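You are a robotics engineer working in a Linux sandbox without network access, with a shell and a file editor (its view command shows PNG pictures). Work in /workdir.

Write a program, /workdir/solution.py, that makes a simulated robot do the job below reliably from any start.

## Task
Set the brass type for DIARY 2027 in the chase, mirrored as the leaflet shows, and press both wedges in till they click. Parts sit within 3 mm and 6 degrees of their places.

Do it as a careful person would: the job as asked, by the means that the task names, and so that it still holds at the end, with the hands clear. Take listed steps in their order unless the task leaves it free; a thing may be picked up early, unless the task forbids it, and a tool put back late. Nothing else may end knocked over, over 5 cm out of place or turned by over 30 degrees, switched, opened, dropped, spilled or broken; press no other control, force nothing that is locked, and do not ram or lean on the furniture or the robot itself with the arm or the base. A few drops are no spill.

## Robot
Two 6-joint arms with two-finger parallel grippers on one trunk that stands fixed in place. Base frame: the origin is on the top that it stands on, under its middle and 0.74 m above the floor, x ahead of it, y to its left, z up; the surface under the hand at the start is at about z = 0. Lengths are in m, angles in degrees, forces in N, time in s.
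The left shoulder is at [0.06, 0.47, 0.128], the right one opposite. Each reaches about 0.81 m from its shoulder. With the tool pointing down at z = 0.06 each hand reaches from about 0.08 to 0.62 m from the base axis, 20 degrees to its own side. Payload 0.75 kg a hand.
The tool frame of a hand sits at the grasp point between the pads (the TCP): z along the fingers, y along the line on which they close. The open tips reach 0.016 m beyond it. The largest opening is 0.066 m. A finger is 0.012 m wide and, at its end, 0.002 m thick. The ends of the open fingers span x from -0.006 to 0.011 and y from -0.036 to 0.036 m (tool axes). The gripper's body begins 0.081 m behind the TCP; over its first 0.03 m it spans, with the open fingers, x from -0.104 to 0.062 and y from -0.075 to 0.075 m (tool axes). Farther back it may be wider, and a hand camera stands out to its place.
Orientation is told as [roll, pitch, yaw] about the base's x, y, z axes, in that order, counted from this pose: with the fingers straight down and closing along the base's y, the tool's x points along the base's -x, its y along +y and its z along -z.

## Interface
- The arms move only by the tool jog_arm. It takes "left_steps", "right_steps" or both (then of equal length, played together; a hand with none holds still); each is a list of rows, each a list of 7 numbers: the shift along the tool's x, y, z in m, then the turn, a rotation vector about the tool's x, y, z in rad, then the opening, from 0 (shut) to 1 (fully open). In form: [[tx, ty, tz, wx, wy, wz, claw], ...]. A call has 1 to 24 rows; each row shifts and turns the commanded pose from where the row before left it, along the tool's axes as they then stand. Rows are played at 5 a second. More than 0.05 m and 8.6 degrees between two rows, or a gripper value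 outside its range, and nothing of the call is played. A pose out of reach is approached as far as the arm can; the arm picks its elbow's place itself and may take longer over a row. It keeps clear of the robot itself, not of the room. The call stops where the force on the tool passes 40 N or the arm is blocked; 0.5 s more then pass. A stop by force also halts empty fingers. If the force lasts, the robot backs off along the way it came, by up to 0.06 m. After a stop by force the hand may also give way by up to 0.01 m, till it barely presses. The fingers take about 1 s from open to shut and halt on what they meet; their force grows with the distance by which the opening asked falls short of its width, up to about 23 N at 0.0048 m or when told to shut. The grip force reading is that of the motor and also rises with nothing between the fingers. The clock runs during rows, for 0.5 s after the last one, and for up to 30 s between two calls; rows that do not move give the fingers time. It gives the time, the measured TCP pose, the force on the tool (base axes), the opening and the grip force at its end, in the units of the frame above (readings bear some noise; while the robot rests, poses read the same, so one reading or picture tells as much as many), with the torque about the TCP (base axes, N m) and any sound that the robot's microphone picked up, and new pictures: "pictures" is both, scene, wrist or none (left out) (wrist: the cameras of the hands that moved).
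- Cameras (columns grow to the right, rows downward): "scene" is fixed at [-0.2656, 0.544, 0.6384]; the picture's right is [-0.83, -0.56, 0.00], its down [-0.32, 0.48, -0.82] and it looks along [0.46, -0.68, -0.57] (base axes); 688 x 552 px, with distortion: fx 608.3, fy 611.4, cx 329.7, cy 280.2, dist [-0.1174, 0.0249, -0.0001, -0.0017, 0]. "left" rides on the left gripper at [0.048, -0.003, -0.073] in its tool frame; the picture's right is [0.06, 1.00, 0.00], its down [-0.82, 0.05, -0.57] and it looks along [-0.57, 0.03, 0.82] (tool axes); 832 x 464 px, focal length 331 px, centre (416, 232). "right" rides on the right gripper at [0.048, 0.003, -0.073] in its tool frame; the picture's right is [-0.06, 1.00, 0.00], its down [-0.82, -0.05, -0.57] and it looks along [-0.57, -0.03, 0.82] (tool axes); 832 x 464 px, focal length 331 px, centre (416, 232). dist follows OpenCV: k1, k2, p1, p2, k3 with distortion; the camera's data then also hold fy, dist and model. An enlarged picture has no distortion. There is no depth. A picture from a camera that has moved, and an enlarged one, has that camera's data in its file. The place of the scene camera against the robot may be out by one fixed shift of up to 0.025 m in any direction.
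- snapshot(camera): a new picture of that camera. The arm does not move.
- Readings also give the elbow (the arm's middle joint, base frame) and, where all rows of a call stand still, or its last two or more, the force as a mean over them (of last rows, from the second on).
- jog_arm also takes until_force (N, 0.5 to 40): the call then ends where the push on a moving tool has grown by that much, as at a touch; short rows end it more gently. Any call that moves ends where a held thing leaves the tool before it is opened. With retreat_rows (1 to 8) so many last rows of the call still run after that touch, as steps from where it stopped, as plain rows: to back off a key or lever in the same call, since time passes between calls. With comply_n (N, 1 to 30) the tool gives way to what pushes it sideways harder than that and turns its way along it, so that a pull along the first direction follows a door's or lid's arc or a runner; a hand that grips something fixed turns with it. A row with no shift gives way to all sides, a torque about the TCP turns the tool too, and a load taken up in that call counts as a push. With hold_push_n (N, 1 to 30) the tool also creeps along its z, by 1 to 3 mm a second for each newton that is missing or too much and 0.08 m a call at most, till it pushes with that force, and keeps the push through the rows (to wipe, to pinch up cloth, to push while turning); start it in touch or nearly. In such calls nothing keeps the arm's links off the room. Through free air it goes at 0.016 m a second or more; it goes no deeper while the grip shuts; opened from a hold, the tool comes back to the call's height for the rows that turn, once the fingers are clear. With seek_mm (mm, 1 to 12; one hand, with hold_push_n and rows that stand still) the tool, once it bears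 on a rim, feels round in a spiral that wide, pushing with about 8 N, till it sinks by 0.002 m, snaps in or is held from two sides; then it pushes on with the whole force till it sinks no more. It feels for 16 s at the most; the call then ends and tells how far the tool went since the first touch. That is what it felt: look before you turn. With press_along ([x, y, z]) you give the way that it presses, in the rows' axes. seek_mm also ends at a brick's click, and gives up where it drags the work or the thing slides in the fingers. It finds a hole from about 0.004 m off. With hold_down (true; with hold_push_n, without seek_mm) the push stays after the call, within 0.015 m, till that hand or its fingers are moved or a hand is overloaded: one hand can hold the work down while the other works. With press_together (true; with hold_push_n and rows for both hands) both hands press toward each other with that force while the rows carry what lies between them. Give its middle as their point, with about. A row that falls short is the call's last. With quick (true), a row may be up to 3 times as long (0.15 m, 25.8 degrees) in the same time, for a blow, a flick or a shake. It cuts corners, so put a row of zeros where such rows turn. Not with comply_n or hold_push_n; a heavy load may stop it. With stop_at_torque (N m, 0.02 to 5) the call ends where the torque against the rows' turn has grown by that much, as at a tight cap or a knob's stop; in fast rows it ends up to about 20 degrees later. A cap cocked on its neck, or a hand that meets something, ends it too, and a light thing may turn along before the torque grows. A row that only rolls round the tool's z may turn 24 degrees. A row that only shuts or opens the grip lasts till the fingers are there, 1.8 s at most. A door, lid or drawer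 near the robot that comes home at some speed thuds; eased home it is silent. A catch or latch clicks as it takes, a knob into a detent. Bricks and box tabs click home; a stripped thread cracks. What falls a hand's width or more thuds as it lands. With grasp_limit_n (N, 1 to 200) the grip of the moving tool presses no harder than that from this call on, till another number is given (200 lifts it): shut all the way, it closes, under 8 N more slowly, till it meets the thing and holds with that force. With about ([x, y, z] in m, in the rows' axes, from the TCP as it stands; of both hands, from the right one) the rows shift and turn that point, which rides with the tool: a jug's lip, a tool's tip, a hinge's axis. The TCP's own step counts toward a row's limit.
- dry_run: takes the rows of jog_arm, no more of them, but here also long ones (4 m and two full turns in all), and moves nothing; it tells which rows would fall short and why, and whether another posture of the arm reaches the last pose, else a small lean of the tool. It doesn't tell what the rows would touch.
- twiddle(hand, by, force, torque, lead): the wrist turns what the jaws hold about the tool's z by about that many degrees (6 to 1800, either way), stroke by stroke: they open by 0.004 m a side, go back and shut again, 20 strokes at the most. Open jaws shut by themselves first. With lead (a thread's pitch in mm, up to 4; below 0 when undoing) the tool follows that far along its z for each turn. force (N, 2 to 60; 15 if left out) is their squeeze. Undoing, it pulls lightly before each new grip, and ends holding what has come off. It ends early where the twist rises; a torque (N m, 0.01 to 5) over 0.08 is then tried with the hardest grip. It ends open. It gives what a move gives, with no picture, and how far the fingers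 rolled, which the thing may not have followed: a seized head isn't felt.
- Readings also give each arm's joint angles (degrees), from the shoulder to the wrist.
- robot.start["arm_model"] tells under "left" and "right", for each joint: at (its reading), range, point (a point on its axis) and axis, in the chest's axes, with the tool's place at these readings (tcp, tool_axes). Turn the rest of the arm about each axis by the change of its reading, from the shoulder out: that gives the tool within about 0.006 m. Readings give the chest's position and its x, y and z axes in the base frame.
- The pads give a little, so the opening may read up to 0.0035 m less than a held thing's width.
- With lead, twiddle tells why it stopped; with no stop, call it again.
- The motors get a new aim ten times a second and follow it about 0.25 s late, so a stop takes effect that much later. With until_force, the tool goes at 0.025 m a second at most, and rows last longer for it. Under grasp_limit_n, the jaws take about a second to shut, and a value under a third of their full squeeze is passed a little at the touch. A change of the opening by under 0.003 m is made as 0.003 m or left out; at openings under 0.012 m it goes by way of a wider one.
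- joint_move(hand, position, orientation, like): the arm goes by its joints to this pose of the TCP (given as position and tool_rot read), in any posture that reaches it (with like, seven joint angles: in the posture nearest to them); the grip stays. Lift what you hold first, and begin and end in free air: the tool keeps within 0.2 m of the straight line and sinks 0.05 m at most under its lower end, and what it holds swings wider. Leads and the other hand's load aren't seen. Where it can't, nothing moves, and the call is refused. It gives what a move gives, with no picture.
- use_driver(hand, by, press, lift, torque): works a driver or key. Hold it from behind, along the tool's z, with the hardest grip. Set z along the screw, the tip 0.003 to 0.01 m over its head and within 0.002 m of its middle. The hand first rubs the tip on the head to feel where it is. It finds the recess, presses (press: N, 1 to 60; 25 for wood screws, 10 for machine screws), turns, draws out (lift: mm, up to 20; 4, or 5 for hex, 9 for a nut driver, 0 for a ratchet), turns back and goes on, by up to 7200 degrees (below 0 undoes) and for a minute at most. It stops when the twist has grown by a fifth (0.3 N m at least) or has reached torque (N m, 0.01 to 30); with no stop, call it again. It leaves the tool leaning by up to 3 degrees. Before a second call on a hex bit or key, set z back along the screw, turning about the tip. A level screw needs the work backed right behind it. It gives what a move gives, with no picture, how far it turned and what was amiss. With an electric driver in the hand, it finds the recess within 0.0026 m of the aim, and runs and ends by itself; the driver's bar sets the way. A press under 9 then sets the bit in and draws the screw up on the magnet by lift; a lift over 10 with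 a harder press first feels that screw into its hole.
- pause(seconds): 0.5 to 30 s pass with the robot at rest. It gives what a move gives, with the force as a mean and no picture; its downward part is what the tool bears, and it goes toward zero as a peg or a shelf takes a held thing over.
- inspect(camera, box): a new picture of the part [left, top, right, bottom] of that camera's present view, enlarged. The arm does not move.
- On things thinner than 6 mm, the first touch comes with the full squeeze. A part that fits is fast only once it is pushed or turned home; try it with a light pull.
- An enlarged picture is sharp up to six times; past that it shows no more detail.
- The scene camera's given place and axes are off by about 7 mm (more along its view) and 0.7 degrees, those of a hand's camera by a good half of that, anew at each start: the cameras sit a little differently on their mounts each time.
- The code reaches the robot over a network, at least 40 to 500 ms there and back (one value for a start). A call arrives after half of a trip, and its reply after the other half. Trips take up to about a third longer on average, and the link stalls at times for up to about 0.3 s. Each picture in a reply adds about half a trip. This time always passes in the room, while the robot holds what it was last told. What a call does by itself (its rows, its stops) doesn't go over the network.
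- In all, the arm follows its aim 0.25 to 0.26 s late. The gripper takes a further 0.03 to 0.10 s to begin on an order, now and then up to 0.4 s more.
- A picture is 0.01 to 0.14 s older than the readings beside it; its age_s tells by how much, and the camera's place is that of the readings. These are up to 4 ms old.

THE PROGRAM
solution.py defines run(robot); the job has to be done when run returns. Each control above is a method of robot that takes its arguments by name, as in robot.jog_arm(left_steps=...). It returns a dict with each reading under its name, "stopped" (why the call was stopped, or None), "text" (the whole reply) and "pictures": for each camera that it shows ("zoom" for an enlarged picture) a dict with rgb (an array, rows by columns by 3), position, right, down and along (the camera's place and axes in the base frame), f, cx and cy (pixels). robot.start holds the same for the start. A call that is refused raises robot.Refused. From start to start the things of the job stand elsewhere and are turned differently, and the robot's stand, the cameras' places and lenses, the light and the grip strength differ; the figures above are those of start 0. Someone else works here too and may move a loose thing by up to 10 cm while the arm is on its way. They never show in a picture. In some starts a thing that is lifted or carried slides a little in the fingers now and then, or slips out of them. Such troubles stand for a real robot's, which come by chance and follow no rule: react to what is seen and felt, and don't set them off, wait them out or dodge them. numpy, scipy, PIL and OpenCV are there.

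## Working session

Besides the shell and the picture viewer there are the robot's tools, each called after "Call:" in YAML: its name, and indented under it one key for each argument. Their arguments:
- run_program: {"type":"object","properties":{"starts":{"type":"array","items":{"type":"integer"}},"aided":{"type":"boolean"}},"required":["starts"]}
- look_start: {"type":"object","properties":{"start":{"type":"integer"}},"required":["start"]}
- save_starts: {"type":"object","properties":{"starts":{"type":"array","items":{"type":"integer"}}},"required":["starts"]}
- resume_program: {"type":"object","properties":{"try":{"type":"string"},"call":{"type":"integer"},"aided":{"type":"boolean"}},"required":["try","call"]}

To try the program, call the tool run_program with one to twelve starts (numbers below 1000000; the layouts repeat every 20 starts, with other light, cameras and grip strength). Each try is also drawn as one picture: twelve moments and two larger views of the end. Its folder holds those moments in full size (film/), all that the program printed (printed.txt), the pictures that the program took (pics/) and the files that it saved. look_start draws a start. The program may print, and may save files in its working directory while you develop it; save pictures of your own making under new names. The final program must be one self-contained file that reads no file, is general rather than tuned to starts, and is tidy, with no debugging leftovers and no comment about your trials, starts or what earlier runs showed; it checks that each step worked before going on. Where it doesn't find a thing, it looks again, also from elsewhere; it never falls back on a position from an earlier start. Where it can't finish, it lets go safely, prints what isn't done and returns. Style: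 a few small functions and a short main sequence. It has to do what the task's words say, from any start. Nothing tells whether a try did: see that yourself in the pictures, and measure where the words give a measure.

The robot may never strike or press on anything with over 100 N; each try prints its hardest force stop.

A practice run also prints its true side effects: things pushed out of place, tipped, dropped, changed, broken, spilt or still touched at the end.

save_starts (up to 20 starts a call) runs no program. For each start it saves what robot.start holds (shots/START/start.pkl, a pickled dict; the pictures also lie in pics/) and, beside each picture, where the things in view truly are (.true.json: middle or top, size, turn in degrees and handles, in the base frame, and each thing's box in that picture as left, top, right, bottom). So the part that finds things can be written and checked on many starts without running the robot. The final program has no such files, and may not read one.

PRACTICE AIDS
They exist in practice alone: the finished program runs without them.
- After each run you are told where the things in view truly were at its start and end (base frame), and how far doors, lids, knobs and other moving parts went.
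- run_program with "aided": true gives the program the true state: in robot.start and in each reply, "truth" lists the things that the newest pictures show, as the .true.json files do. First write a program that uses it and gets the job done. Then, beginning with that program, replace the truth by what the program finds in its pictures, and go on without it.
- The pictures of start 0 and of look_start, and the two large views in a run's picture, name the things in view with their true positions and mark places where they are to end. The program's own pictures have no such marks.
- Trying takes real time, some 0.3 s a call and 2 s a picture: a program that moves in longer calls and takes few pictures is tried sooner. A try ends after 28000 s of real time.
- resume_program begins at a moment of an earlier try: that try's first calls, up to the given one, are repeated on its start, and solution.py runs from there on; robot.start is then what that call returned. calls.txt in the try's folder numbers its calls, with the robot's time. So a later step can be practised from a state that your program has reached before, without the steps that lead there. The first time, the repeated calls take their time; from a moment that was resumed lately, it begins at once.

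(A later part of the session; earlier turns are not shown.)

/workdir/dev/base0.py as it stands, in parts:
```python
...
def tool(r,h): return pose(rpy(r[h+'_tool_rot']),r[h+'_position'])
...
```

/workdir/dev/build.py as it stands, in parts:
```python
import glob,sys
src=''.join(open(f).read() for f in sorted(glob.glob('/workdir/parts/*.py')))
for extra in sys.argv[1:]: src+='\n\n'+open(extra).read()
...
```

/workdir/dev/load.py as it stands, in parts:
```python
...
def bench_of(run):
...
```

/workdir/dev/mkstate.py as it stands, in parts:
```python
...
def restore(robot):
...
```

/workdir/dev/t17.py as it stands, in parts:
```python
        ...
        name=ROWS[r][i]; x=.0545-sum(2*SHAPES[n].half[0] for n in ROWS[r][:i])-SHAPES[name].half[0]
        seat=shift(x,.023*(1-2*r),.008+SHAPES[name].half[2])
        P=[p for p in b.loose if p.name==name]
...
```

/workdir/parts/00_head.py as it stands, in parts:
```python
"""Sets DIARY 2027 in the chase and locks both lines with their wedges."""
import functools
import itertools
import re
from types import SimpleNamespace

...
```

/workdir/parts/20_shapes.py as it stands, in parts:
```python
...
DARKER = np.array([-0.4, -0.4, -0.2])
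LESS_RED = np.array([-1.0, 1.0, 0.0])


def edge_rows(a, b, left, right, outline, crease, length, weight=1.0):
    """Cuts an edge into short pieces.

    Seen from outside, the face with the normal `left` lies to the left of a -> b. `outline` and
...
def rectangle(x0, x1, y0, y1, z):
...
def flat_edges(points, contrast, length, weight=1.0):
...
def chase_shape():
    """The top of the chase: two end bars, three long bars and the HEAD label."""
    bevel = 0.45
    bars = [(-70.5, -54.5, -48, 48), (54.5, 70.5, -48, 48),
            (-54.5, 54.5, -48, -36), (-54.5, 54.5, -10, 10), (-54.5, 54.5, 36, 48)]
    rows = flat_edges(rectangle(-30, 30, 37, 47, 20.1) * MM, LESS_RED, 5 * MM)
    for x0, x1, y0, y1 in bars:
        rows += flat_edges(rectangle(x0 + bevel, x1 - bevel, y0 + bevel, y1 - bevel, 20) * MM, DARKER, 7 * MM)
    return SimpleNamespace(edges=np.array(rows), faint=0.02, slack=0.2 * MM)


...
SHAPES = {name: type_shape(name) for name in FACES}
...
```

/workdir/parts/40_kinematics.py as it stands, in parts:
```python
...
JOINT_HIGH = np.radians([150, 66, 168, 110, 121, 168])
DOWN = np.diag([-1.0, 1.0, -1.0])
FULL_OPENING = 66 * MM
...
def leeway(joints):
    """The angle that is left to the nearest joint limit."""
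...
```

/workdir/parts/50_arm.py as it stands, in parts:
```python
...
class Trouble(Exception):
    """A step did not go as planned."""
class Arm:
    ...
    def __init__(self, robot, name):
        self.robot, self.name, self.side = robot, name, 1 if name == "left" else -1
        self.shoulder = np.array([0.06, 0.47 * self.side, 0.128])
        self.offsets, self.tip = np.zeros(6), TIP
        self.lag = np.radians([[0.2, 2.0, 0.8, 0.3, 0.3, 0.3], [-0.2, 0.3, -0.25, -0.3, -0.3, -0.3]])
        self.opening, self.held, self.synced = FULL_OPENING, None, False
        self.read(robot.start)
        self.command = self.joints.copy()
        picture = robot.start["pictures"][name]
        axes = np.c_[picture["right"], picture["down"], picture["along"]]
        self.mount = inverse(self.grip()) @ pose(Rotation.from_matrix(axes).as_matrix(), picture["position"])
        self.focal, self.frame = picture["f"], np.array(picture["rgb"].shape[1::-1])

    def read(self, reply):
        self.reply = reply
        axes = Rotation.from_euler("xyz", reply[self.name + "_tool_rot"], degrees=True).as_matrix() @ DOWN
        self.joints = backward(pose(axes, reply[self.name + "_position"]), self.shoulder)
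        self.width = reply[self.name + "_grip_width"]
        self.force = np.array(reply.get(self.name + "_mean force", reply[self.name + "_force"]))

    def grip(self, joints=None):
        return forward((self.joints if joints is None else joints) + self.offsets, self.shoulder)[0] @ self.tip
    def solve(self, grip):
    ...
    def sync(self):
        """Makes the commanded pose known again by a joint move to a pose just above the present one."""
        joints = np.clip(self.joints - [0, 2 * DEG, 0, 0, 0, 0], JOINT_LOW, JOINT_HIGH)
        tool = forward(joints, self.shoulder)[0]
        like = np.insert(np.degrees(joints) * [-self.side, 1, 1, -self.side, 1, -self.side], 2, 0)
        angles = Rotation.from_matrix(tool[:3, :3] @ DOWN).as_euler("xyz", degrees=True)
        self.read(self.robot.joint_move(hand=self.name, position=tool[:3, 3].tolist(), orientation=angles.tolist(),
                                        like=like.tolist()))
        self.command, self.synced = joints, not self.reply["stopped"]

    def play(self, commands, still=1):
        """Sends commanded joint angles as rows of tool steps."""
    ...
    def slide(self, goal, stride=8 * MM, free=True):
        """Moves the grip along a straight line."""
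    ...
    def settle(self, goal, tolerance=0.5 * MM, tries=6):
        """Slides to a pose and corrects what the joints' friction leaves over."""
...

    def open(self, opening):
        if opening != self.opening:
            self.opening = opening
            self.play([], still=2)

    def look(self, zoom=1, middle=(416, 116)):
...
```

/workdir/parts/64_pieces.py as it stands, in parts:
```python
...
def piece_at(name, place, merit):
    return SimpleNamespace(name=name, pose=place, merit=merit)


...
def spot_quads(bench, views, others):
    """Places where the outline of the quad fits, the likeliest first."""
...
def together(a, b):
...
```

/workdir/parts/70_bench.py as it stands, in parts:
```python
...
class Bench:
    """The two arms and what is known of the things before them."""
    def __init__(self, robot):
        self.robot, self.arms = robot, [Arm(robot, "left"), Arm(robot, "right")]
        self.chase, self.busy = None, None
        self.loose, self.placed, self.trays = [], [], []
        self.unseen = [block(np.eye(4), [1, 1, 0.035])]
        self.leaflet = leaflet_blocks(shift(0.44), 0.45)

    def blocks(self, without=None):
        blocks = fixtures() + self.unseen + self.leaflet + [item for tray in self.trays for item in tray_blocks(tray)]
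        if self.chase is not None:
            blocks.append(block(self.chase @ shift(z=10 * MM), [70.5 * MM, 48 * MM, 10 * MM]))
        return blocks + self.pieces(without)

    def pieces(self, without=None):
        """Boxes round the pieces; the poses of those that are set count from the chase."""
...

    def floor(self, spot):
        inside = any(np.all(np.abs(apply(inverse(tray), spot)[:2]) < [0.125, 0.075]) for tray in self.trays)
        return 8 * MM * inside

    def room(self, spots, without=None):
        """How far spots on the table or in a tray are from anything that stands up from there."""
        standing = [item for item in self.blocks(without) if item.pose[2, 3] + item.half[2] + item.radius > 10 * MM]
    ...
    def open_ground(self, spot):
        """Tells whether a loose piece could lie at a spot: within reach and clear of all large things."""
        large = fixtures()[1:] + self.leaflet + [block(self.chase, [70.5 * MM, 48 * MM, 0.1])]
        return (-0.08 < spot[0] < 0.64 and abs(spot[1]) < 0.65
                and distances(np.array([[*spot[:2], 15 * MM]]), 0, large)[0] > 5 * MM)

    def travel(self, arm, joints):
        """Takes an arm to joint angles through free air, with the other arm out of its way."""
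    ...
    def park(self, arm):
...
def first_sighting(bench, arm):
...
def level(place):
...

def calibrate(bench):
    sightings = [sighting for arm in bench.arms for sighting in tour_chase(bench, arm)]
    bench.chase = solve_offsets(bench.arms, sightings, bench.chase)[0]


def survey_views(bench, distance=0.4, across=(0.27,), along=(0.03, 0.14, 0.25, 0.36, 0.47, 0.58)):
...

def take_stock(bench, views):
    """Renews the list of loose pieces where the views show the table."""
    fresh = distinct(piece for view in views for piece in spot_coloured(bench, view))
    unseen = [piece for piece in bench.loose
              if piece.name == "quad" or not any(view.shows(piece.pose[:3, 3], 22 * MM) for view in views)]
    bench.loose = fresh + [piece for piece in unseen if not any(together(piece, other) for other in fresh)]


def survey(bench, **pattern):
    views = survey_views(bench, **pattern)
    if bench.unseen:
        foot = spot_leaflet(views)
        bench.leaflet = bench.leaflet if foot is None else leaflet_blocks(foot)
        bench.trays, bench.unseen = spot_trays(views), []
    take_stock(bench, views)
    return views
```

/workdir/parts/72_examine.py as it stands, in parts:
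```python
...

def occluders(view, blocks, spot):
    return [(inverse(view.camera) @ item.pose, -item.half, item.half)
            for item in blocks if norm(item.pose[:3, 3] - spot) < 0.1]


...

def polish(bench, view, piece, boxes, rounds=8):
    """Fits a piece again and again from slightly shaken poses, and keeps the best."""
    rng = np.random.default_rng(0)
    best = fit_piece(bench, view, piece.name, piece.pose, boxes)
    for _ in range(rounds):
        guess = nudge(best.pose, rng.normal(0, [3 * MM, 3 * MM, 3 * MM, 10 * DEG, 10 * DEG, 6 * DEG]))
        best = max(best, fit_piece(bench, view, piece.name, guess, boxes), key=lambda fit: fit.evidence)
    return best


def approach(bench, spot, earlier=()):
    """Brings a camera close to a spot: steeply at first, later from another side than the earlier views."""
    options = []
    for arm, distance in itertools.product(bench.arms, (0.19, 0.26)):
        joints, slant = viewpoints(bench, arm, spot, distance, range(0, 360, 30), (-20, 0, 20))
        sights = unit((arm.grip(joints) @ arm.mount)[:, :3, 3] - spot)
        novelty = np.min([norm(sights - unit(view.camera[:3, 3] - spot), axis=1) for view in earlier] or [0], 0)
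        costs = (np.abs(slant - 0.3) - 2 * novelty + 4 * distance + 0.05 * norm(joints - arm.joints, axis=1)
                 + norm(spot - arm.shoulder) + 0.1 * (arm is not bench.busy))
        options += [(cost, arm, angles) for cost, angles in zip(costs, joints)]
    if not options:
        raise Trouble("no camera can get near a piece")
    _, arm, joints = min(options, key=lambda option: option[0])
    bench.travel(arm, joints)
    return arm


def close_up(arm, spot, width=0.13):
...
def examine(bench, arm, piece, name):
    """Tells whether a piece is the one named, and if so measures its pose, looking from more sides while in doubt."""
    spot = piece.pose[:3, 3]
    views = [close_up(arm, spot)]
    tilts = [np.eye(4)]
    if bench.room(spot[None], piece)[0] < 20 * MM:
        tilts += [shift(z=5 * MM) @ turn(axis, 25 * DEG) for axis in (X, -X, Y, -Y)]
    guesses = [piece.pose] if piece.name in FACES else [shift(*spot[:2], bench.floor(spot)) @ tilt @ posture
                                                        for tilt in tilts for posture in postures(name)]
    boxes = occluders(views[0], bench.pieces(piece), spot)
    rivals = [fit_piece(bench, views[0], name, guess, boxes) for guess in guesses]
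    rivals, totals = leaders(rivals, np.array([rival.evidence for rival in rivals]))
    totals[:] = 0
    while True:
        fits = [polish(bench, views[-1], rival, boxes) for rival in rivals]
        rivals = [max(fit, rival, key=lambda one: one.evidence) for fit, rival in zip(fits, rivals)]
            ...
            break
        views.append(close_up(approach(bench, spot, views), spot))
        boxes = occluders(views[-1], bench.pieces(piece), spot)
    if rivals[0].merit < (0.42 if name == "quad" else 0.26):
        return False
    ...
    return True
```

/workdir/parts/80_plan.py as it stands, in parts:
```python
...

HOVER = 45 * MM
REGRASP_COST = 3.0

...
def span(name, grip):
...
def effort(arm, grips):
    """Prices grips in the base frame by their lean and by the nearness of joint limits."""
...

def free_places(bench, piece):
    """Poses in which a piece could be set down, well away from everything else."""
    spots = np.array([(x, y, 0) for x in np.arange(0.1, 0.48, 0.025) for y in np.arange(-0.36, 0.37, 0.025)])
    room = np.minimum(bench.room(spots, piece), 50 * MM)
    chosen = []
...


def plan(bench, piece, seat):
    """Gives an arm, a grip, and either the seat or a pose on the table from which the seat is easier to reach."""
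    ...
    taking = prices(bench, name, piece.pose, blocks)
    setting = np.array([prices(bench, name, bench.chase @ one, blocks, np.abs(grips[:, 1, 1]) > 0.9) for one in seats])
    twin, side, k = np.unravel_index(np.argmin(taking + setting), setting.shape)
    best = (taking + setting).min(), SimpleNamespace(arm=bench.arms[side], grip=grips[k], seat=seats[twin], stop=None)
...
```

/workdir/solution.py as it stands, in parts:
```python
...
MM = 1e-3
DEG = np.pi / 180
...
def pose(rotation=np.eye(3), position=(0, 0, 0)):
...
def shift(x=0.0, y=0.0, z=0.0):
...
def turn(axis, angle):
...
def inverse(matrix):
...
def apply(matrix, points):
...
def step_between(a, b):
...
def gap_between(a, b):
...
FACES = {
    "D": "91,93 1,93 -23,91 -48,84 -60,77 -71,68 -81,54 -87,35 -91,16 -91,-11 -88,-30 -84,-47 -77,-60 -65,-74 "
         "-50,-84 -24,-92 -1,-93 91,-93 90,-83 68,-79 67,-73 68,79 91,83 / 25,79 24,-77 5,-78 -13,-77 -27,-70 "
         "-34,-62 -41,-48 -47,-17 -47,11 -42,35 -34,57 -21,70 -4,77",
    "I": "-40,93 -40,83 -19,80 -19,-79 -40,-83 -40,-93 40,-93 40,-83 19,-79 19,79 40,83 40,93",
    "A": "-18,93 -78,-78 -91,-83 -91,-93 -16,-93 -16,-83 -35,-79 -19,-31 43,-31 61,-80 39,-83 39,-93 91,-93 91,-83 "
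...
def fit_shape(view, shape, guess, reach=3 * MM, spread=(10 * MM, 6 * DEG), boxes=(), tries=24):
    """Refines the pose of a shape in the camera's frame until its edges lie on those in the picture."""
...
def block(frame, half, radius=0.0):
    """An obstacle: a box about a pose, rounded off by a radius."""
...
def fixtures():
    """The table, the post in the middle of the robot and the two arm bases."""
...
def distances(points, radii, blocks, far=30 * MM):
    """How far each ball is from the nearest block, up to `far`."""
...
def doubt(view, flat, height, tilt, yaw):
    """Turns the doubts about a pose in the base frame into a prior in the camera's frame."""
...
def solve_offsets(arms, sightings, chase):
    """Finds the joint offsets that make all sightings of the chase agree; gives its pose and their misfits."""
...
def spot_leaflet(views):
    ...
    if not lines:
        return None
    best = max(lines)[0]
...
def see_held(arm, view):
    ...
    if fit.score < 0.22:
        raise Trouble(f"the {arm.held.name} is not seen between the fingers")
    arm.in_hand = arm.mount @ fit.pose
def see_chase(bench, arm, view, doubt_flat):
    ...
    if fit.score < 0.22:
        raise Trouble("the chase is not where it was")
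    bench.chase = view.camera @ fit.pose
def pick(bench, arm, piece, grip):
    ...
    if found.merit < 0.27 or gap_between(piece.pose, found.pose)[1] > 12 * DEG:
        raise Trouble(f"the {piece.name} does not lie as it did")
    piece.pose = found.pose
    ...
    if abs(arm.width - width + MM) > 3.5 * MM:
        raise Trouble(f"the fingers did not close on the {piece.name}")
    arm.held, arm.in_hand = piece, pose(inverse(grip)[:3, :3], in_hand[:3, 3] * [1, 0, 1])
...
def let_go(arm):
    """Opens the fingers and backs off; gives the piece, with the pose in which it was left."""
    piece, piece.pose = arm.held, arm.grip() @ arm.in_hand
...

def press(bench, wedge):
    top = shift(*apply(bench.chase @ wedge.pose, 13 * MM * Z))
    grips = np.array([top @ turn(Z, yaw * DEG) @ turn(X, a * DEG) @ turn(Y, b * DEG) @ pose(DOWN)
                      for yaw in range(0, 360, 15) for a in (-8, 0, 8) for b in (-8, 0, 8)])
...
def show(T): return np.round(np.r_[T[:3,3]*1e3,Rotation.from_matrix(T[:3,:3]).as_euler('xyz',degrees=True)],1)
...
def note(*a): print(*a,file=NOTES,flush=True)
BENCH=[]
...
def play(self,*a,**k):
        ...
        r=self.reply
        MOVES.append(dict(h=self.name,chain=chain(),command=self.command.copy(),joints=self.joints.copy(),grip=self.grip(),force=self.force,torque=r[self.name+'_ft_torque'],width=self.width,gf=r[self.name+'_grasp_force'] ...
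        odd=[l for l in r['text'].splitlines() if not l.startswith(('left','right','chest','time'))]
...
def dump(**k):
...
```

```bash
cd /workdir; cp -r parts dev/parts_v1; python - <<'E'
import re
def sub(f,a,b,n=1):
    s=open(f).read(); assert s.count(a)>=1,(f,a); open(f,'w').write(s.replace(a,b) if n==0 else s.replace(a,b,n))
sub('parts/00_head.py','import re\n','')
# shapes
sub('parts/20_shapes.py','''LESS_RED = np.array([-1.0, 1.0, 0.0])
''','''LESS_RED = np.array([-1.0, 1.0, 0.0])
CHASE_HALF = np.array([70.5, 48, 10]) * MM
CHASE_BARS = np.array([(-70.5, -54.5, -48, 48), (54.5, 70.5, -48, 48), (-54.5, 54.5, -48, -36),
                       (-54.5, 54.5, -10, 10), (-54.5, 54.5, 36, 48)]) * MM
SLOT_END, SLOT_SIDE, SLOT_FLOOR, RIM = 54.5 * MM, 23 * MM, 10 * MM, 20 * MM
''')
sub('parts/20_shapes.py','''    bevel = 0.45
    bars = [(-70.5, -54.5, -48, 48), (54.5, 70.5, -48, 48),
            (-54.5, 54.5, -48, -36), (-54.5, 54.5, -10, 10), (-54.5, 54.5, 36, 48)]
    rows = flat_edges(rectangle(-30, 30, 37, 47, 20.1) * MM, LESS_RED, 5 * MM)
    for x0, x1, y0, y1 in bars:
        rows += flat_edges(rectangle(x0 + bevel, x1 - bevel, y0 + bevel, y1 - bevel, 20) * MM, DARKER, 7 * MM)
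''','''    bevel = np.array([1, -1, 1, -1]) * 0.45 * MM
    rows = flat_edges(rectangle(-30, 30, 37, 47, 20.1) * MM, LESS_RED, 5 * MM)
    for bar in CHASE_BARS:
        rows += flat_edges(rectangle(*bar + bevel, RIM), DARKER, 7 * MM)
''')
# arm
sub('parts/40_kinematics.py','''DOWN = np.diag''','''JOINT_STIFFNESS = np.array([200, 200, 200, 60, 100, 60])
DOWN = np.diag''')
sub('parts/50_arm.py','''        self.opening, self.held, self.synced = FULL_OPENING, None, False
''','''        self.opening, self.held, self.synced, self.clicks = FULL_OPENING, None, False, 0
''')
sub('parts/50_arm.py','''reply[self.name + "_force"]))
''','''reply[self.name + "_force"]))
        self.clicks += any(sound in str(reply.get("heard")) for sound in ("snap", "click"))
''')
sub('parts/50_arm.py','''        self.read(self.robot.joint_move(hand=self.name, position=tool[:3, 3].tolist(), orientation=angles.tolist(),
                                        like=like.tolist()))
        self.command, self.synced = joints, not self.reply["stopped"]
''','''        with contextlib.suppress(self.robot.Refused):
            self.read(self.robot.joint_move(hand=self.name, position=tool[:3, 3].tolist(), orientation=angles.tolist(),
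                                            like=like.tolist()))
            self.command, self.synced = joints, not self.reply["stopped"]
''')
sub('parts/00_head.py','import functools\n','import contextlib\nimport functools\n')
sub('parts/50_arm.py','''    def open(self, opening):''','''    def push(self, grip, force):
        """Loads the soft joints so that the grip, resting on something in this pose, pushes with a force."""
        joints = self.solve(grip)
        torques = (self.grip(joints + 1e-4 * np.eye(6))[:, :3, 3] - grip[:3, 3]) @ force / 1e-4
        self.play([joints - self.lag[np.int32(torques > 0), range(6)] + torques / JOINT_STIFFNESS], still=2)

    def open(self, opening):''')
# bench
sub('parts/70_bench.py','''        self.loose, self.placed, self.trays = [], [], []
''','''        self.loose, self.placed, self.trays, self.squeezes = [], [], [], []
        self.dropped = False
''')
sub('parts/70_bench.py','''block(self.chase @ shift(z=10 * MM), [70.5 * MM, 48 * MM, 10 * MM]))''','''block(self.chase @ shift(z=RIM / 2), CHASE_HALF))''')
sub('parts/70_bench.py','''    def floor(self, spot):
        inside''','''    def floor(self, spot):
        """The height of what a piece at this spot would rest on."""
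        x, y = np.abs(apply(inverse(self.chase), spot)[:2])
        if x < CHASE_HALF[0] and y < CHASE_HALF[1]:
            return self.chase[2, 3] + (SLOT_FLOOR if x < SLOT_END and abs(y - SLOT_SIDE) < 7 * MM else RIM)
        inside''')
sub('parts/70_bench.py','''        """Tells whether a loose piece could lie at a spot: within reach and clear of all large things."""
        large = fixtures()[1:] + self.leaflet + [block(self.chase, [70.5 * MM, 48 * MM, 0.1])]
        return (-0.08 < spot[0] < 0.64 and abs(spot[1]) < 0.65
                and distances(np.array([[*spot[:2], 15 * MM]]), 0, large)[0] > 5 * MM)
''','''        """Tells whether a loose piece could lie at a spot; on the chase it can only after a drop."""
        taken = [block(self.chase, [*CHASE_HALF[:2], 0.1])]
        if self.dropped:
            taken = [block(self.chase @ shift(y=42 * MM), [28 * MM, 0, 0.1])]
            taken += [block(self.chase @ piece.pose, SHAPES[piece.name].half - 3 * MM) for piece in self.placed]
        return (-0.08 < spot[0] < 0.64 and abs(spot[1]) < 0.65
                and distances(np.array([[*spot[:2], 15 * MM]]), 0, fixtures()[1:] + self.leaflet + taken)[0] > 5 * MM)
''')
sub('parts/70_bench.py','''    bench.chase = solve_offsets(bench.arms, sightings, bench.chase)[0]
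''','''    bench.chase, errors = solve_offsets(bench.arms, sightings, bench.chase)
    note("calibrated", np.round(errors, 1))
    if np.percentile(errors, 70) > 6:
        raise Trouble("the two arms' views of the chase do not agree")
''')
sub('parts/64_pieces.py','''SimpleNamespace(name=name, pose=place, merit=merit)''','''SimpleNamespace(name=name, pose=place, merit=merit, known=False)''')
# examine: occluders
sub('parts/72_examine.py','''def occluders(view, blocks, spot):
    return [(inverse(view.camera) @ item.pose, -item.half, item.half)
            for item in blocks if norm(item.pose[:3, 3] - spot) < 0.1]
''','''def occluders(view, blocks):
    return [(inverse(view.camera) @ item.pose, -item.half, item.half) for item in blocks]


def surroundings(bench, view, piece):
    """The boxes that may hide parts of a piece: its neighbours and the bars of the chase."""
    bars = [block(bench.chase @ shift((x0 + x1) / 2, (y0 + y1) / 2), [(x1 - x0) / 2, (y1 - y0) / 2, RIM], 0)
            for x0, x1, y0, y1 in CHASE_BARS]
    near = [item for item in bench.pieces(piece) + bars if norm(item.pose[:3, 3] - piece.pose[:3, 3]) < 0.08]
    return occluders(view, [block(item.pose, item.half - 0.7 * MM) for item in near])
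''')
sub('parts/72_examine.py','[(x1 - x0) / 2, (y1 - y0) / 2, RIM], 0)','[(x1 - x0) / 2, (y1 - y0) / 2, RIM])')
sub('parts/72_examine.py','''def polish(bench, view, piece, boxes, rounds=8):''','''def polish(bench, view, piece, boxes, rounds=8):''')
sub('parts/72_examine.py','occluders(views[0], bench.pieces(piece), spot)','surroundings(bench, views[0], piece)')
sub('parts/72_examine.py','occluders(views[-1], bench.pieces(piece), spot)','surroundings(bench, views[-1], piece)')
# plan
sub('parts/80_plan.py','''def free_places(bench, piece):''','''def blindness(arm, grips):
    """Prices grips in the chase's frame by how little of the chase the hand's camera sees past the fingers."""
    cameras, edges = inverse(grips @ arm.mount), SHAPES["chase"].edges
    x, y, z = np.moveaxis(edges[:, :3] @ np.swapaxes(cameras[:, :3, :3], 1, 2) + cameras[:, None, :3, 3], -1, 0)
    return 6 * np.exp(-((np.abs(x) < 0.6 * z) & (-0.62 * z < y) & (y < -0.15 * z)).sum(1) / 12)


def free_places(bench, piece):''')
sub('parts/80_plan.py','''for y in np.arange(-0.36, 0.37, 0.025)])''','''for y in np.arange(-0.36, 0.37, 0.025)
                      if np.hypot(x, y) > 0.15])''')
sub('parts/80_plan.py','''    room = np.minimum(bench.room(spots, piece), 50 * MM)''','''    room = np.minimum(bench.room(spots, piece), 50 * MM)''')
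sub('parts/80_plan.py','''np.abs(grips[:, 1, 1]) > 0.9) for one in seats])''','''np.abs(grips[:, 1, 1]) > 0.9)
                        + [blindness(arm, shift(z=POISED) @ one @ grips) for arm in bench.arms] for one in seats])''')
sub('parts/80_plan.py','''HOVER = 45 * MM
''','''HOVER, POISED = 45 * MM, 12 * MM
''')
E
cat > parts/85_handle.py <<'E'


# ---------------------------------------------------------------- taking pieces and putting them down

AHEAD = (416, 135)


def carried(arm):
    return arm.grip() @ arm.in_hand


def holding(arm):
    """Tells whether the fingers stand as far apart as the held piece is wide."""
    return abs(arm.width + MM - span(arm.held.name, inverse(arm.in_hand))) < 3.5 * MM


def see_held(bench, arm, view):
    """Measures how the held piece sits between the fingers; a slide is believed only where it fits clearly better."""
    def fit(reach, along, about):
        axes = np.kron(np.eye(2), arm.mount[:3, :3])
        prior = axes.T @ np.diag(1 / np.array([along, 0.4 * MM, along, DEG, about, DEG]) ** 2) @ axes
        return fit_shape(view, SHAPES[arm.held.name], inverse(arm.mount) @ arm.in_hand, reach, prior, boxes, 100)

    boxes = surroundings(bench, view, piece_at(arm.held.name, carried(arm), 0))
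    steady, slid = fit(2.5 * MM, 0.7 * MM, 0.6 * DEG), fit(9 * MM, 4 * MM, 10 * DEG)
    best = slid if slid.score > 1.15 * steady.score else steady
    note("   held", view.number, round(steady.score, 2), round(slid.score, 2), round(best.seen), np.round(step_between(arm.in_hand, arm.mount @ best.pose) * U, 1), arm.width)
    if best.score < 0.22 or not holding(arm):
        raise Trouble(f"the {arm.held.name} is not seen between the fingers")
    arm.in_hand = arm.mount @ best.pose


def come_down_on(bench, arm, piece, grip):
    """Takes a last look at a piece and brings the open fingers round it."""
    arm.open(span(piece.name, grip) + 13 * MM)
    bench.travel(arm, arm.solve(piece.pose @ grip @ shift(z=-HOVER)))
    view = close_up(arm, piece.pose[:3, 3])
    found = polish(bench, view, piece, surroundings(bench, view, piece))
    note("   hover", view.number, round(found.merit, 2), np.round(step_between(piece.pose, found.pose) * U, 1))
    moved, turned = gap_between(piece.pose, found.pose)
    if found.merit < 0.27 or moved > 8 * MM or turned > 12 * DEG:
        raise Trouble(f"the {piece.name} does not lie as it did")
    piece.pose = found.pose
    arm.settle(piece.pose @ grip @ shift(z=-18 * MM), 1 * MM)
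    arm.settle(piece.pose @ grip, 0.6 * MM)


def pick(bench, arm, piece, grip):
    come_down_on(bench, arm, piece, grip)
    in_hand = pose(inverse(grip)[:3, :3], apply(inverse(arm.grip()), piece.pose[:3, 3]) * [1, 0, 1])
    arm.open(0)
    arm.held, arm.in_hand = piece, in_hand
    bench.loose = [other for other in bench.loose if other is not piece]
    note("   gripped", arm.width, np.round(step_between(inverse(grip), in_hand) * U, 1))
    squeeze = span(piece.name, grip) - arm.width
    if not holding(arm):
        bench.loose.append(let_go(arm))
        raise Trouble(f"the fingers did not close on the {piece.name}")
    if piece.name != "quad":
        bench.squeezes.append(squeeze)
    elif abs(squeeze - np.median(bench.squeezes) - 0.35 * MM) > 0.6 * MM:
        bench.loose.append(let_go(arm))
        piece.pose, piece.known = piece.pose @ turn(Z, 90 * DEG), abs(squeeze) < 2.5 * MM and abs(grip[2, 1]) < 0.5
        raise Trouble("the quad's width shows that it lies the other way round")
    arm.slide(shift(z=HOVER) @ arm.grip())
    see_held(bench, arm, arm.look(2, AHEAD))


def let_go(arm):
    """Opens the fingers and backs off; gives the piece, with the pose in which it was left."""
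    piece, piece.pose = arm.held, carried(arm)
    arm.held = None
    arm.open(max(arm.width + MM, span(piece.name, inverse(arm.in_hand))) + 13 * MM)
    arm.slide(arm.grip() @ shift(z=-HOVER))
    return piece


def put_down(bench, arm, place):
    bench.travel(arm, arm.solve(shift(z=HOVER) @ place @ inverse(arm.in_hand)))
    with contextlib.suppress(Trouble):
        see_held(bench, arm, arm.look(2, AHEAD))
    for height, tolerance in ((12 * MM, 1 * MM), (2.5 * MM, 0.5 * MM)):
        arm.settle(shift(z=height) @ place @ inverse(arm.in_hand), tolerance)
    arm.slide(shift(z=-2.7 * MM) @ arm.grip(), free=False)
    bench.loose.append(let_go(arm))


# ---------------------------------------------------------------- setting pieces in the chase

def see_chase(bench, arm, view, unsure):
    """Measures from close by where the chase lies; tells whether enough of it was seen."""
    blocks = bench.pieces() + ([block(carried(arm), SHAPES[arm.held.name].half)] if arm.held else [])
    fit = fit_shape(view, SHAPES["chase"], inverse(view.camera) @ level(bench.chase), 2 * unsure + MM,
                    doubt(view, unsure, 0.8 * MM, 0.3 * DEG, unsure / 0.07), occluders(view, blocks), 80)
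    note("   chase", view.number, round(fit.score, 2), round(fit.seen), np.round(step_between(bench.chase, view.camera @ fit.pose) * U, 2))
    seen = fit.score > 0.25 and fit.seen > 15
    if seen:
        bench.chase = view.camera @ fit.pose
    return seen


def sight(bench, arm, zoom=2, unsure=0.7 * MM):
    view = arm.look(zoom, AHEAD)
    see_held(bench, arm, view)
    return see_chase(bench, arm, view, unsure)


def misplacement(bench, arm, place):
    """How far the held piece is from a pose in the chase's frame."""
    error = step_between(place, inverse(bench.chase) @ carried(arm))
    note("   error", np.round(error * U, 2), arm.force)
    return error


def line_up(bench, arm, place):
    """Brings the held piece, by sight, to just above the rim over a pose in the chase's frame."""
    def grip_at(height):
        grip = bench.chase @ shift(z=height) @ place @ inverse(arm.in_hand)
        if leeway(arm.solve(grip)) < 0:
            raise Trouble(f"the {arm.held.name} has turned too far in the fingers")
        return grip

    bench.travel(arm, arm.solve(grip_at(48 * MM)))
    seen = sight(bench, arm, 1.6, 3 * MM)
    arm.settle(grip_at(25 * MM), 0.6 * MM)
    if not (sight(bench, arm, 2, 1 * MM if seen else 3 * MM) or seen):
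        raise Trouble("the chase is not where it was")
    arm.settle(grip_at(17 * MM), 0.4 * MM)
    for _ in range(6):
        arm.settle(grip_at(POISED), 0.2 * MM)
        sight(bench, arm)
        error = misplacement(bench, arm, shift(z=POISED) @ place)
        if np.all(np.abs(error) < [0.8 * MM, 0.35 * MM, 1.2 * MM, DEG, 1.5 * DEG, 0.8 * DEG]):
            break


def lower(bench, arm, place, height):
    """Lowers the held piece into the slot till it is at a height over its floor; tells whether it went in."""
    start, drop = arm.grip(), misplacement(bench, arm, place)[2] - height
    for part in (0.45, 0.8, 1):
        arm.slide(shift(z=-part * drop) @ start, 3 * MM, free=False)
    sight(bench, arm)
    error = misplacement(bench, arm, shift(z=height) @ place)
    return error[2] < 4 * MM and abs(error[1]) < 2.5 * MM and norm(error[3:]) < 12 * DEG


def insert(bench, arm, seat, room):
    """Lowers the held piece a little short of its seat, farther at each attempt, and slides it home."""
    wedge = arm.held.name == "wedge"
    for gap in (0, 1.5 * MM, 2.5 * MM) if wedge else room + np.array([1.8, 3.5, 7]) * MM:
        line_up(bench, arm, shift(-gap) @ seat)
        if lower(bench, arm, shift(-gap) @ seat, 3 * MM if wedge else 1 * MM):
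            break
        arm.slide(shift(z=HOVER) @ arm.grip(), free=False)
    else:
        raise Trouble(f"the {arm.held.name} does not go into its slot")
    if not wedge:
        way = 0.8 * MM - misplacement(bench, arm, seat)[0]
        arm.slide(shift(*bench.chase[:3, 0] * way) @ arm.grip(), 1 * MM, free=False)
    piece = let_go(arm)
    bench.loose.append(piece)
    confirm(bench, arm, piece, seat)


def confirm(bench, arm, piece, seat):
    """Looks at a piece that was just set, and counts it as placed if it sits in its seat."""
    view, before = arm.look(1.8, AHEAD), bench.chase
    see_chase(bench, arm, view, 2 * MM)
    place = bench.chase @ inverse(before) @ piece.pose
    boxes = surroundings(bench, view, piece)
    found = max((polish(bench, view, piece_at(piece.name, guess, 0), boxes, 3)
                 for guess in (bench.chase @ seat, place, place @ turn(Z, np.pi))), key=lambda fit: fit.evidence)
    piece.pose, piece.known = found.pose, found.merit > 0.3
    error = min((step_between(seat @ twin, inverse(bench.chase) @ found.pose) for twin in SHAPES[piece.name].twins), key=norm)
    note("   placed", view.number, piece.name, round(found.merit, 2), np.round(error * U, 1))
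    if not piece.known or np.any(np.abs(error[:3]) > 4 * MM) or norm(error[3:]) > 10 * DEG:
        bench.dropped = True
        raise Trouble(f"the {piece.name} does not sit in its place")
    piece.pose = shift(min(error[0], 0)) @ seat
    bench.loose = [other for other in bench.loose if other is not piece]
    bench.placed.append(piece)


def press(bench, wedge):
    """Presses a wedge down with shut fingers, harder and harder till it clicks."""
    top = shift(*wedge.pose[:3, 3] + Z * SHAPES["wedge"].half[2])
    grips = np.array([top @ turn(Z, yaw * DEG) @ turn(X, roll * DEG) @ turn(Y, pitch * DEG) @ pose(DOWN)
                      for yaw in range(0, 360, 15) for roll in (-8, 0, 8) for pitch in (-16, -8, 0, 8, 16)])
    costs = np.array([effort(arm, bench.chase @ grips) + blindness(arm, grips) for arm in bench.arms])
    side, k = np.unravel_index(costs.argmin(), costs.shape)
    arm, clicks = bench.arms[side], bench.arms[side].clicks
    arm.open(0)
    for height in (HOVER, 12 * MM):
        bench.travel(arm, arm.solve(shift(z=height) @ bench.chase @ grips[k]))
        if not see_chase(bench, arm, arm.look(1.6, AHEAD), 2 * MM):
            raise Trouble("the chase is not where it was")
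    grip = bench.chase @ grips[k]
    arm.settle(shift(z=6 * MM) @ grip, 0.5 * MM)
    arm.slide(grip, 2 * MM, free=False)
    for force in range(4, 45, 4):
        grip[2, 3] = arm.grip()[2, 3]
        arm.push(grip, -force * Z)
        note("   press", force, np.round(step_between(bench.chase @ grips[k], arm.grip()) * U, 1), arm.force, arm.clicks, arm.look(2, AHEAD).number)
        if arm.clicks > clicks or norm(arm.force) > 34:
            break
    arm.push(grip, 0.1 * Z)
    arm.slide(shift(z=HOVER) @ grip, free=False)
    if arm.clicks == clicks:
        raise Trouble("a wedge did not click")
E
cat > parts/90_main.py <<'E'


# ---------------------------------------------------------------- the job

LINES = {SLOT_SIDE: ("D", "I", "A", "R", "Y"), -SLOT_SIDE: ("2", "0", "2", "7", "quad")}


def candidates(bench, name, tried):
    """The loose pieces that may be the one named, the likeliest first."""
    named = sorted((piece for piece in bench.loose if piece.name == name),
                   key=lambda piece: norm(piece.pose[:3, 3] - bench.chase[:3, 3]) - piece.merit)
    unread = [piece for piece in bench.loose if piece.name == "brass" and name in FACES]
    return [piece for piece in named + unread if not any(together(piece, other) for other in tried)]


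def find(bench, name):
    """Gives a loose piece of this name, just measured; looks round again for one that is not where it was."""
    for piece in bench.loose:
        if piece.known and piece.name == name:
            piece.known = False
            return piece
    tried = []
    for pattern in (None, dict(across=(0.27,)), dict(distance=0.33, across=(0.12, 0.42))):
        if pattern:
            survey(bench, name == "quad", **pattern)
        while candidates(bench, name, tried):
            guess = candidates(bench, name, tried)[0]
            arm = approach(bench, guess.pose[:3, 3])
            if arm:
                take_stock(bench, [arm.look(1.6)])
            for piece in candidates(bench, name, tried):
                if arm and together(piece, guess) and examine(bench, arm, piece, name):
                    return piece
            tried.append(guess)
            bench.loose = [piece for piece in bench.loose if piece is not guess or name != "quad"]
    raise Trouble(f"the {name} can't be found")


def next_seat(bench, name, line):
    """Where a piece belongs, in the chase's frame, and how far its neighbour stands short of its own seat."""
    half = SHAPES[name].half
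    row = [piece for piece in bench.placed if piece.pose[1, 3] * line > 0]
    end = SLOT_END - sum(2 * SHAPES[piece.name].half[0] for piece in row)
    room = end - row[-1].pose[0, 3] + SHAPES[row[-1].name].half[0] if row else 0
    return shift(0.3 * MM - SLOT_END + half[0] if name == "wedge" else end - half[0], line, SLOT_FLOOR + half[2]), room


def set_piece(bench, name, line):
    """Brings a piece to its seat, by way of the table where no one grip serves for both."""
    seat, room = next_seat(bench, name, line)
    for _ in range(4):
        piece = find(bench, name)
        move = plan(bench, piece, seat)
        note(name, move.arm.name, show(piece.pose), "stop" if move.seat is None else "seat", np.round((piece.pose @ move.grip)[:3, 2], 2), round(move.arm.reply["time_s"]))
        pick(bench, move.arm, piece, move.grip)
        if move.seat is not None:
            return insert(bench, move.arm, move.seat, room)
        put_down(bench, move.arm, move.stop)
    raise Trouble(f"no grip brings the {name} to its seat")


def free_hand(bench):
    """Lifts the working hand clear and puts back what it holds, or notes where that has fallen."""
    arm = bench.busy
    if not arm.synced:
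        arm.sync()
    spot = arm.grip()[:3, 3]
    if spot[2] < 60 * MM:
        arm.slide(shift(z=HOVER) @ arm.grip(), free=False)
    if arm.held and holding(arm):
        put_down(bench, arm, arm.held.pose)
    elif arm.held:
        bench.loose.append(piece_at(arm.held.name, shift(*spot[:2], bench.floor(spot) + 12 * MM), 2))
        arm.held, bench.dropped = None, True
    arm.open(FULL_OPENING)


def persist(bench, step, *details):
    """Does a step; after a trouble it frees the hand, finds the chase again and starts the step afresh."""
    for attempt in range(7):
        try:
            if attempt and bench.busy:
                free_hand(bench)
                view, fit = first_sighting(bench, bench.busy)
                bench.chase = level(view.camera @ fit.pose)
            return step(bench, *details)
        except Trouble as trouble:
            note("TROUBLE", trouble, round(bench.arms[0].reply["time_s"]), round(bench.arms[1].reply["time_s"]))
            print("Trouble:", trouble)
    raise Trouble("the same step went wrong too often")


def withdraw(bench):
    with contextlib.suppress(Trouble):
        free_hand(bench)
    with contextlib.suppress(Trouble):
        bench.park(bench.busy)


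def run(robot):
    bench = Bench(robot)
    todo = [("find the chase", calibrate), ("look round the table", survey)]
    todo += [(f"set the {name}", set_piece, name, line) for line, names in LINES.items() for name in names]
    for which, line in zip(("upper", "lower"), LINES):
        todo += [(f"set the {which} wedge", set_piece, "wedge", line), (f"press the {which} wedge", lock)]
    try:
        while todo:
            persist(bench, *todo[0][1:])
            todo.pop(0)
    except Trouble:
        print("Not done:", ", ".join(step[0] for step in todo))
    if bench.busy:
        withdraw(bench)
E
python - <<'E'
def sub(f,a,b,n=1):
    s=open(f).read(); assert s.count(a)>=1,(f,a); open(f,'w').write(s.replace(a,b,n))
import os; os.chdir('/workdir')
sub('parts/70_bench.py','''def calibrate(bench):
''','''def calibrate(bench):
    bench.park(bench.arms[1])
''')
sub('parts/70_bench.py','''def survey(bench, **pattern):
    views = survey_views(bench, **pattern)''','''def survey(bench, for_quad=True, **pattern):
    views = survey_views(bench, **pattern)''')
sub('parts/70_bench.py','''    take_stock(bench, views)
    return views''','''    take_stock(bench, views)
    if for_quad:
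        bench.loose += spot_quads(bench, views, bench.loose)[:3 if pattern else 1]''')
sub('parts/72_examine.py','''    """Brings a camera close to a spot: steeply at first, later from another side than the earlier views."""''','''    """Brings a camera close to a spot, from another side than the earlier views; gives its arm, or None."""''')
sub('parts/72_examine.py','''        raise Trouble("no camera can get near a piece")''','''        return None''')
sub('parts/85_handle.py','''def press(bench, wedge):
    """Presses a wedge down with shut fingers, harder and harder till it clicks."""
    top = shift(*wedge.pose[:3, 3] + Z * SHAPES["wedge"].half[2])''','''def lock(bench):
    """Presses the wedge that was set last down with shut fingers, harder and harder till it clicks."""
    top = shift(*bench.placed[-1].pose[:3, 3] + Z * SHAPES["wedge"].half[2])''')
s=open('dev/logging.inc').read()
s=s.replace("MOVES.append(dict(h=self.name,","MOVES.append(dict(h=self.name,opening=self.opening,")
s+='''_run=run
def run(robot):
    try: _run(robot)
    except Exception: traceback.print_exc(file=NOTES); print(traceback.format_exc()[-600:])
    finally:
        b=BENCH[0]; NOTES.flush(); dump(chase=b.chase,trays=b.trays,leaflet=b.leaflet,placed=[(p.name,p.pose) for p in b.placed])
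        print('placed',len(b.placed),'clicks',[a.clicks for a in b.arms])
'''
open('dev/logging.inc','w').write(s)
open('dev/build.py','w').write('''import glob,re,sys
src=''.join(open(f).read() for f in sorted(glob.glob('/workdir/parts/*.py')))
if not sys.argv[1:]: src=re.sub(r'(?m)^ *note\\(.*\\n','',src)
for extra in sys.argv[1:]: src+='\\n\\n'+open(extra).read()
open('/workdir/solution.py','w').write(src)
compile(src,'solution.py','exec'); print(len(src.splitlines()),'lines')
''')
E
cat > dev/p_press.py <<'E'
def _run(robot):
    b=restore(robot); b.placed[-1].pose=shift(-47.2*MM,23*MM,23*MM)
    lock(b)
E
python dev/build.py dev/logging.inc dev/state.inc dev/p_press.py
```

```text
1651 lines
```

Call:
resume_program:
  try: "011_start9"
  call: 721

```text
start 9: the program ran to its end; ended at 1268 s after 27 calls; force stops 0; side effects: none; picture: runs/012_start9/film.png
truly, at the start (base frame, m): type chase middle [0.26, -0.035, 0.01], turned -90.0 degrees; type letter d middle [0.275, 0.13, 0.02], turned 93.0 degrees; type letter i middle [0.199, -0.14, 0.012], turned 62.0 degrees; type letter a middle [0.207, 0.263, 0.012], turned -179.0 degrees; type letter r middle [0.137, 0.01, 0.012], turned 164.0 degrees; type letter y middle [0.346, 0.239, 0.02], turned -50.0 degrees; type figure two middle [0.143, -0.346, 0.012], turned 63.0 degrees; type figure nought middle [0.384, -0.088, 0.012], turned -14.0 degrees; type figure two middle [0.436, -0.07, 0.012], turned 50.0 degrees; type figure seven middle [0.361, 0.002, 0.012], turned -40.0 degrees; blank quad middle [0.457, -0.37, 0.01], turned 114.0 degrees; locking wedge middle [0.439, 0.13, 0.007], turned 3.0 degrees; locking wedge middle [0.434, -0.199, 0.007], turned 155.0 degrees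; figure galley middle [0.325, -0.28, 0.007], turned -90.0 degrees; type figure six middle [0.287, -0.216, 0.02], turned -90.0 degrees; type letter e middle [0.353, 0.183, 0.02], turned -89.0 degrees
truly, at the end (base frame, m): type chase middle [0.26, -0.035, 0.01], turned -90.0 degrees; type letter d middle [0.283, -0.079, 0.022], turned -90.0 degrees; type letter i middle [0.283, -0.063, 0.022], turned 90.0 degrees; type letter a middle [0.283, -0.047, 0.022], turned -90.0 degrees; type letter r middle [0.283, -0.026, 0.022], turned -90.0 degrees; type letter y middle [0.283, -0.006, 0.022], turned -90.0 degrees; type figure two middle [0.237, -0.045, 0.022], turned -90.0 degrees; type figure nought middle [0.237, -0.063, 0.022], turned -90.0 degrees; type figure two middle [0.237, -0.081, 0.022], turned -90.0 degrees; type figure seven middle [0.237, -0.028, 0.022], turned -90.0 degrees; blank quad middle [0.237, -0.007, 0.02], turned -90.0 degrees; locking wedge middle [0.439, 0.13, 0.007], turned 3.0 degrees; locking wedge middle [0.283, 0.012, 0.023], turned -89.0 degrees; type letter e middle [0.353, 0.183, 0.02], turned -89.0 degrees; letter galley middle [0.325, 0.21, 0.007], turned -90.0 degrees; type figure six middle [0.287, -0.216, 0.02], turned -90.0 degrees
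placed 11 clicks [1, 0]
```

```bash
cd /workdir; cat runs/012_start9/notes.txt; python dev/w.py 3 0.5 012_start9:0,1,2,4,5,6
```

```text
   chase 0 0.44 67 [-0.3   0.17 -0.65 -0.13 -0.13  0.37]
   chase 1 0.39 61 [-0.27  0.08  0.14  0.01 -0.12 -0.  ]
   press 4 [-0.4 -0.2  1.6  0.  -0.1 -0. ] [ 0.51 -0.96  9.64] 0 2
   press 8 [-0.5 -0.1  1.5  0.  -0.1  0.1] [ 1.08 -1.31 13.26] 0 3
   press 12 [-0.8 -0.1  1.3 -0.  -0.   0.1] [ 1.3  -2.3  19.19] 0 4
   TEXT 1263 ['heard: snap']
   press 16 [-0.7  0.2  0.3 -0.1 -0.1 -0. ] [ 1.93 -4.35 21.65] 1 5Traceback (most recent call last):
  File "/workdir/dev/w.py", line 7, in <module>
    l=L[n]; a=arms[l['h']]; a.mount,a.offsets,a.tip=l['mount'],l['offsets'],l['tip']; v=views_of([l],arms)[0]
                   ~^^^^^
KeyError: 'h'
```

View /workdir/pics/a.png

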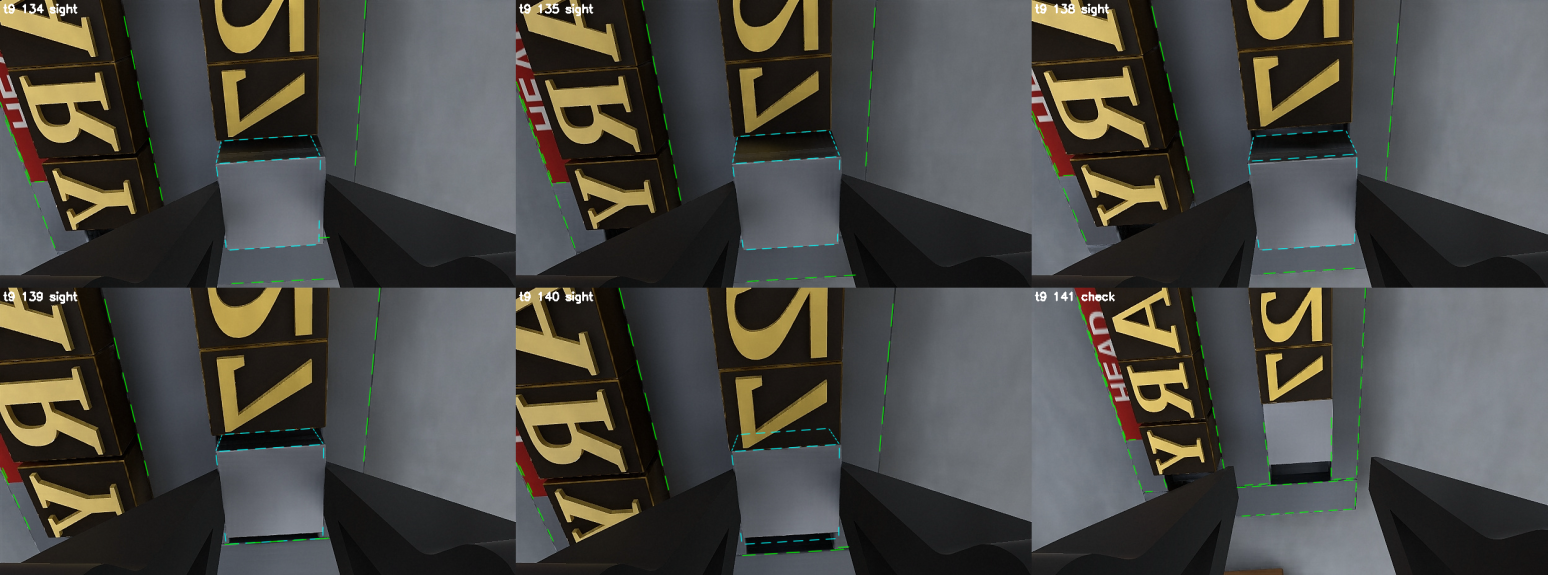

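```bash
cd /workdir; cat > dev/t20.py <<'E'
exec(open('/workdir/dev/load.py').read())
for run in sys.argv[1:]:
    b,V,e=bench_of('runs/'+run); b.trays=e['trays']
    for v in V:
        l=v.l
        if l['chain'][:2]!=['check','insert']: continue
        a=v.arm; a.look=lambda *x: v
        names=[n for n,_ in l['placed']]; b.placed=[]; b.loose=[]
        for n,T in l['placed']:
            seat,room=next_seat(b,n,np.sign(T[1,3])*.023)
            if T[0,0]<0: seat=seat@turn(Z,np.pi)
            b.placed.append(piece_at(n,seat,1))
        b.placed.pop(); b.chase=l['chase']; p=piece_at(n,b.chase@T,1); b.loose=[p]; t0=time.time()
        def note(*a):
            if 'placed' in a[0]: print(*a,round(time.time()-t0,1))
        try: confirm(b,a,p,seat)
        except Trouble as t: print('   !!',t)
E
python dev/t20.py 011_start0 011_start9 011_start18
```

```text
bash:  4297 Killed                     python dev/t20.py 011_start0 011_start9 011_start18
```

```bash
cd /workdir; sed -i 's/seat=shift(x,.023\*(1-2\*r),.008+/seat=shift(x,.023*(1-2*r),.010+/' dev/t17.py; (python dev/t17.py 0 1 2 3 4 5 6 7 8 9 > /tmp/a.txt & python dev/t17.py 10 11 12 13 14 15 16 17 18 19 > /tmp/b.txt; wait); cat /tmp/a.txt /tmp/b.txt
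```

```text
0 D:l0 I:l0 A:l0 R:l0 Y:l0 2:r0 0:l0 2:r0 7:r0 quad:r0 wedge:l40/50 wedge:r45 7 s
1 D:l5 I:l0 A:l0 R:l0 Y:l0 2:r0 0:r0 2:r25 7:r0 quad:r0 wedge:l45 wedge:l0>(0.32,0.04)r55/35 7 s
2 D:l0 I:l0 A:l0 R:l5 Y:l0 2:l5 0:l0 2:l20 7:l0 quad:l5 wedge:l0>(0.35,0.27)l45 wedge:l40/50 7 s
3 D:l0 I:l0 A:l0 R? Y:l5 2:r5 0:r0 2:r0 7:r0 quad:r5 wedge:l0>(0.10,0.14)r50/40 wedge:l0>(0.10,0.14)r50/40 9 s
4 D:l0 I:l0 A:l0 R:l0 Y:l0 2:r0 0:r0 2:l0 7:l0 quad:l0 wedge:l0>(0.25,-0.01)r45 wedge:r45 8 s
5 D:r0 I:l0 A:l0 R:r20>(0.15,0.02)l0 Y:l5 2:r0 0:r0 2:r5 7:r0 quad:r0 wedge:r45 wedge:r0>(0.20,-0.08)l40/50 7 s
6 D:l20 I:l40/50 A:l0 R:l0 Y:l0 2:r10 0:r5>(0.17,0.02)l0 2:l10 7:l0 quad:r25 wedge:l40/50 wedge:l55/35 7 s
7 D:r5 I:r0 A:r5 R:r0 Y:l5 2:r0 0:r10 2:r20 7:r0 quad:r0 wedge:l50/40 wedge:r0>(0.15,0.04)l50/40 6 s
8 D:l15>(0.27,0.12)l0 I:l45 A:l0 R:l0 Y:l0 2:r10 0:r5 2:l0 7:r0 quad:r0 wedge:l40/50 wedge:l40/50 8 s
9 D:l10 I:r0 A:l5 R:r0 Y:l0 2:r5 0:r0 2:r0 7:l5 quad:r0 wedge:l40/50 wedge:r40/50 5 s
10 D:l10 I:l5 A:l0 R:l0 Y:r0 2:r0 0:r0 2:r0 7:l0 quad:r0 wedge:r0>(0.45,-0.33)r40/50 wedge:r15>(0.37,-0.23)r55/35 8 s
11 D:l0 I:l5 A:l0 R:l0 Y:l0 2:l0 0:l0 2:r5 7:r0 quad:r5 wedge:l45 wedge:r0>(0.25,-0.03)l45 7 s
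12 D:l5 I:l5 A:l0 R:l0 Y:l0 2:r5 0:r5 2:r0 7:r0 quad:r0 wedge:r45 wedge:l0>(0.22,0.07)r45 6 s
13 D:l0 I:l0 A:r0 R:l0 Y:l0 2:r0 0:r0 2:l0 7:r0 quad:r0 wedge:l0>(0.30,0.19)l45 wedge:r40/50 8 s
14 D:r0 I:l5 A:l5 R:l10 Y:r15 2:r0 0:r0 2:r0 7:r0 quad:r0 wedge:l40/50 wedge:l40/50 4 s
15 D:l0 I:l0 A:r0 R:l0 Y:l0 2:r0 0:r0 2:r0 7:r0 quad:r0 wedge:r0>(0.32,-0.28)r40/50 wedge:r0>(0.35,-0.21)r40/50 9 s
16 D:l0 I:l0 A:l0 R:l0 Y:l0 2:r20 0:l0 2:l5 7:r30 quad:l15 wedge:FAIL wedge:l40/50 9 s
17 D:l10 I:l5 A:l5 R:r0 Y:l5 2:r0 0:r0 2:r5 7:r0 quad:r0 wedge:l10>(0.32,0.24)l40/50 wedge:l45 7 s
18 D:l0 I:l0 A:l0 R:l0 Y:l0 2:l5 0:r0 2:l0 7:r0 quad:r0 wedge:l45 wedge:r45 5 s
19 D:l0 I:l0 A:l0 R:l0 Y:l5 2:r0 0:r0 2:r0 7:l0 quad:r15 wedge:r0>(0.20,-0.06)l40/50 wedge:l0>(0.42,0.27)l45 8 s
```

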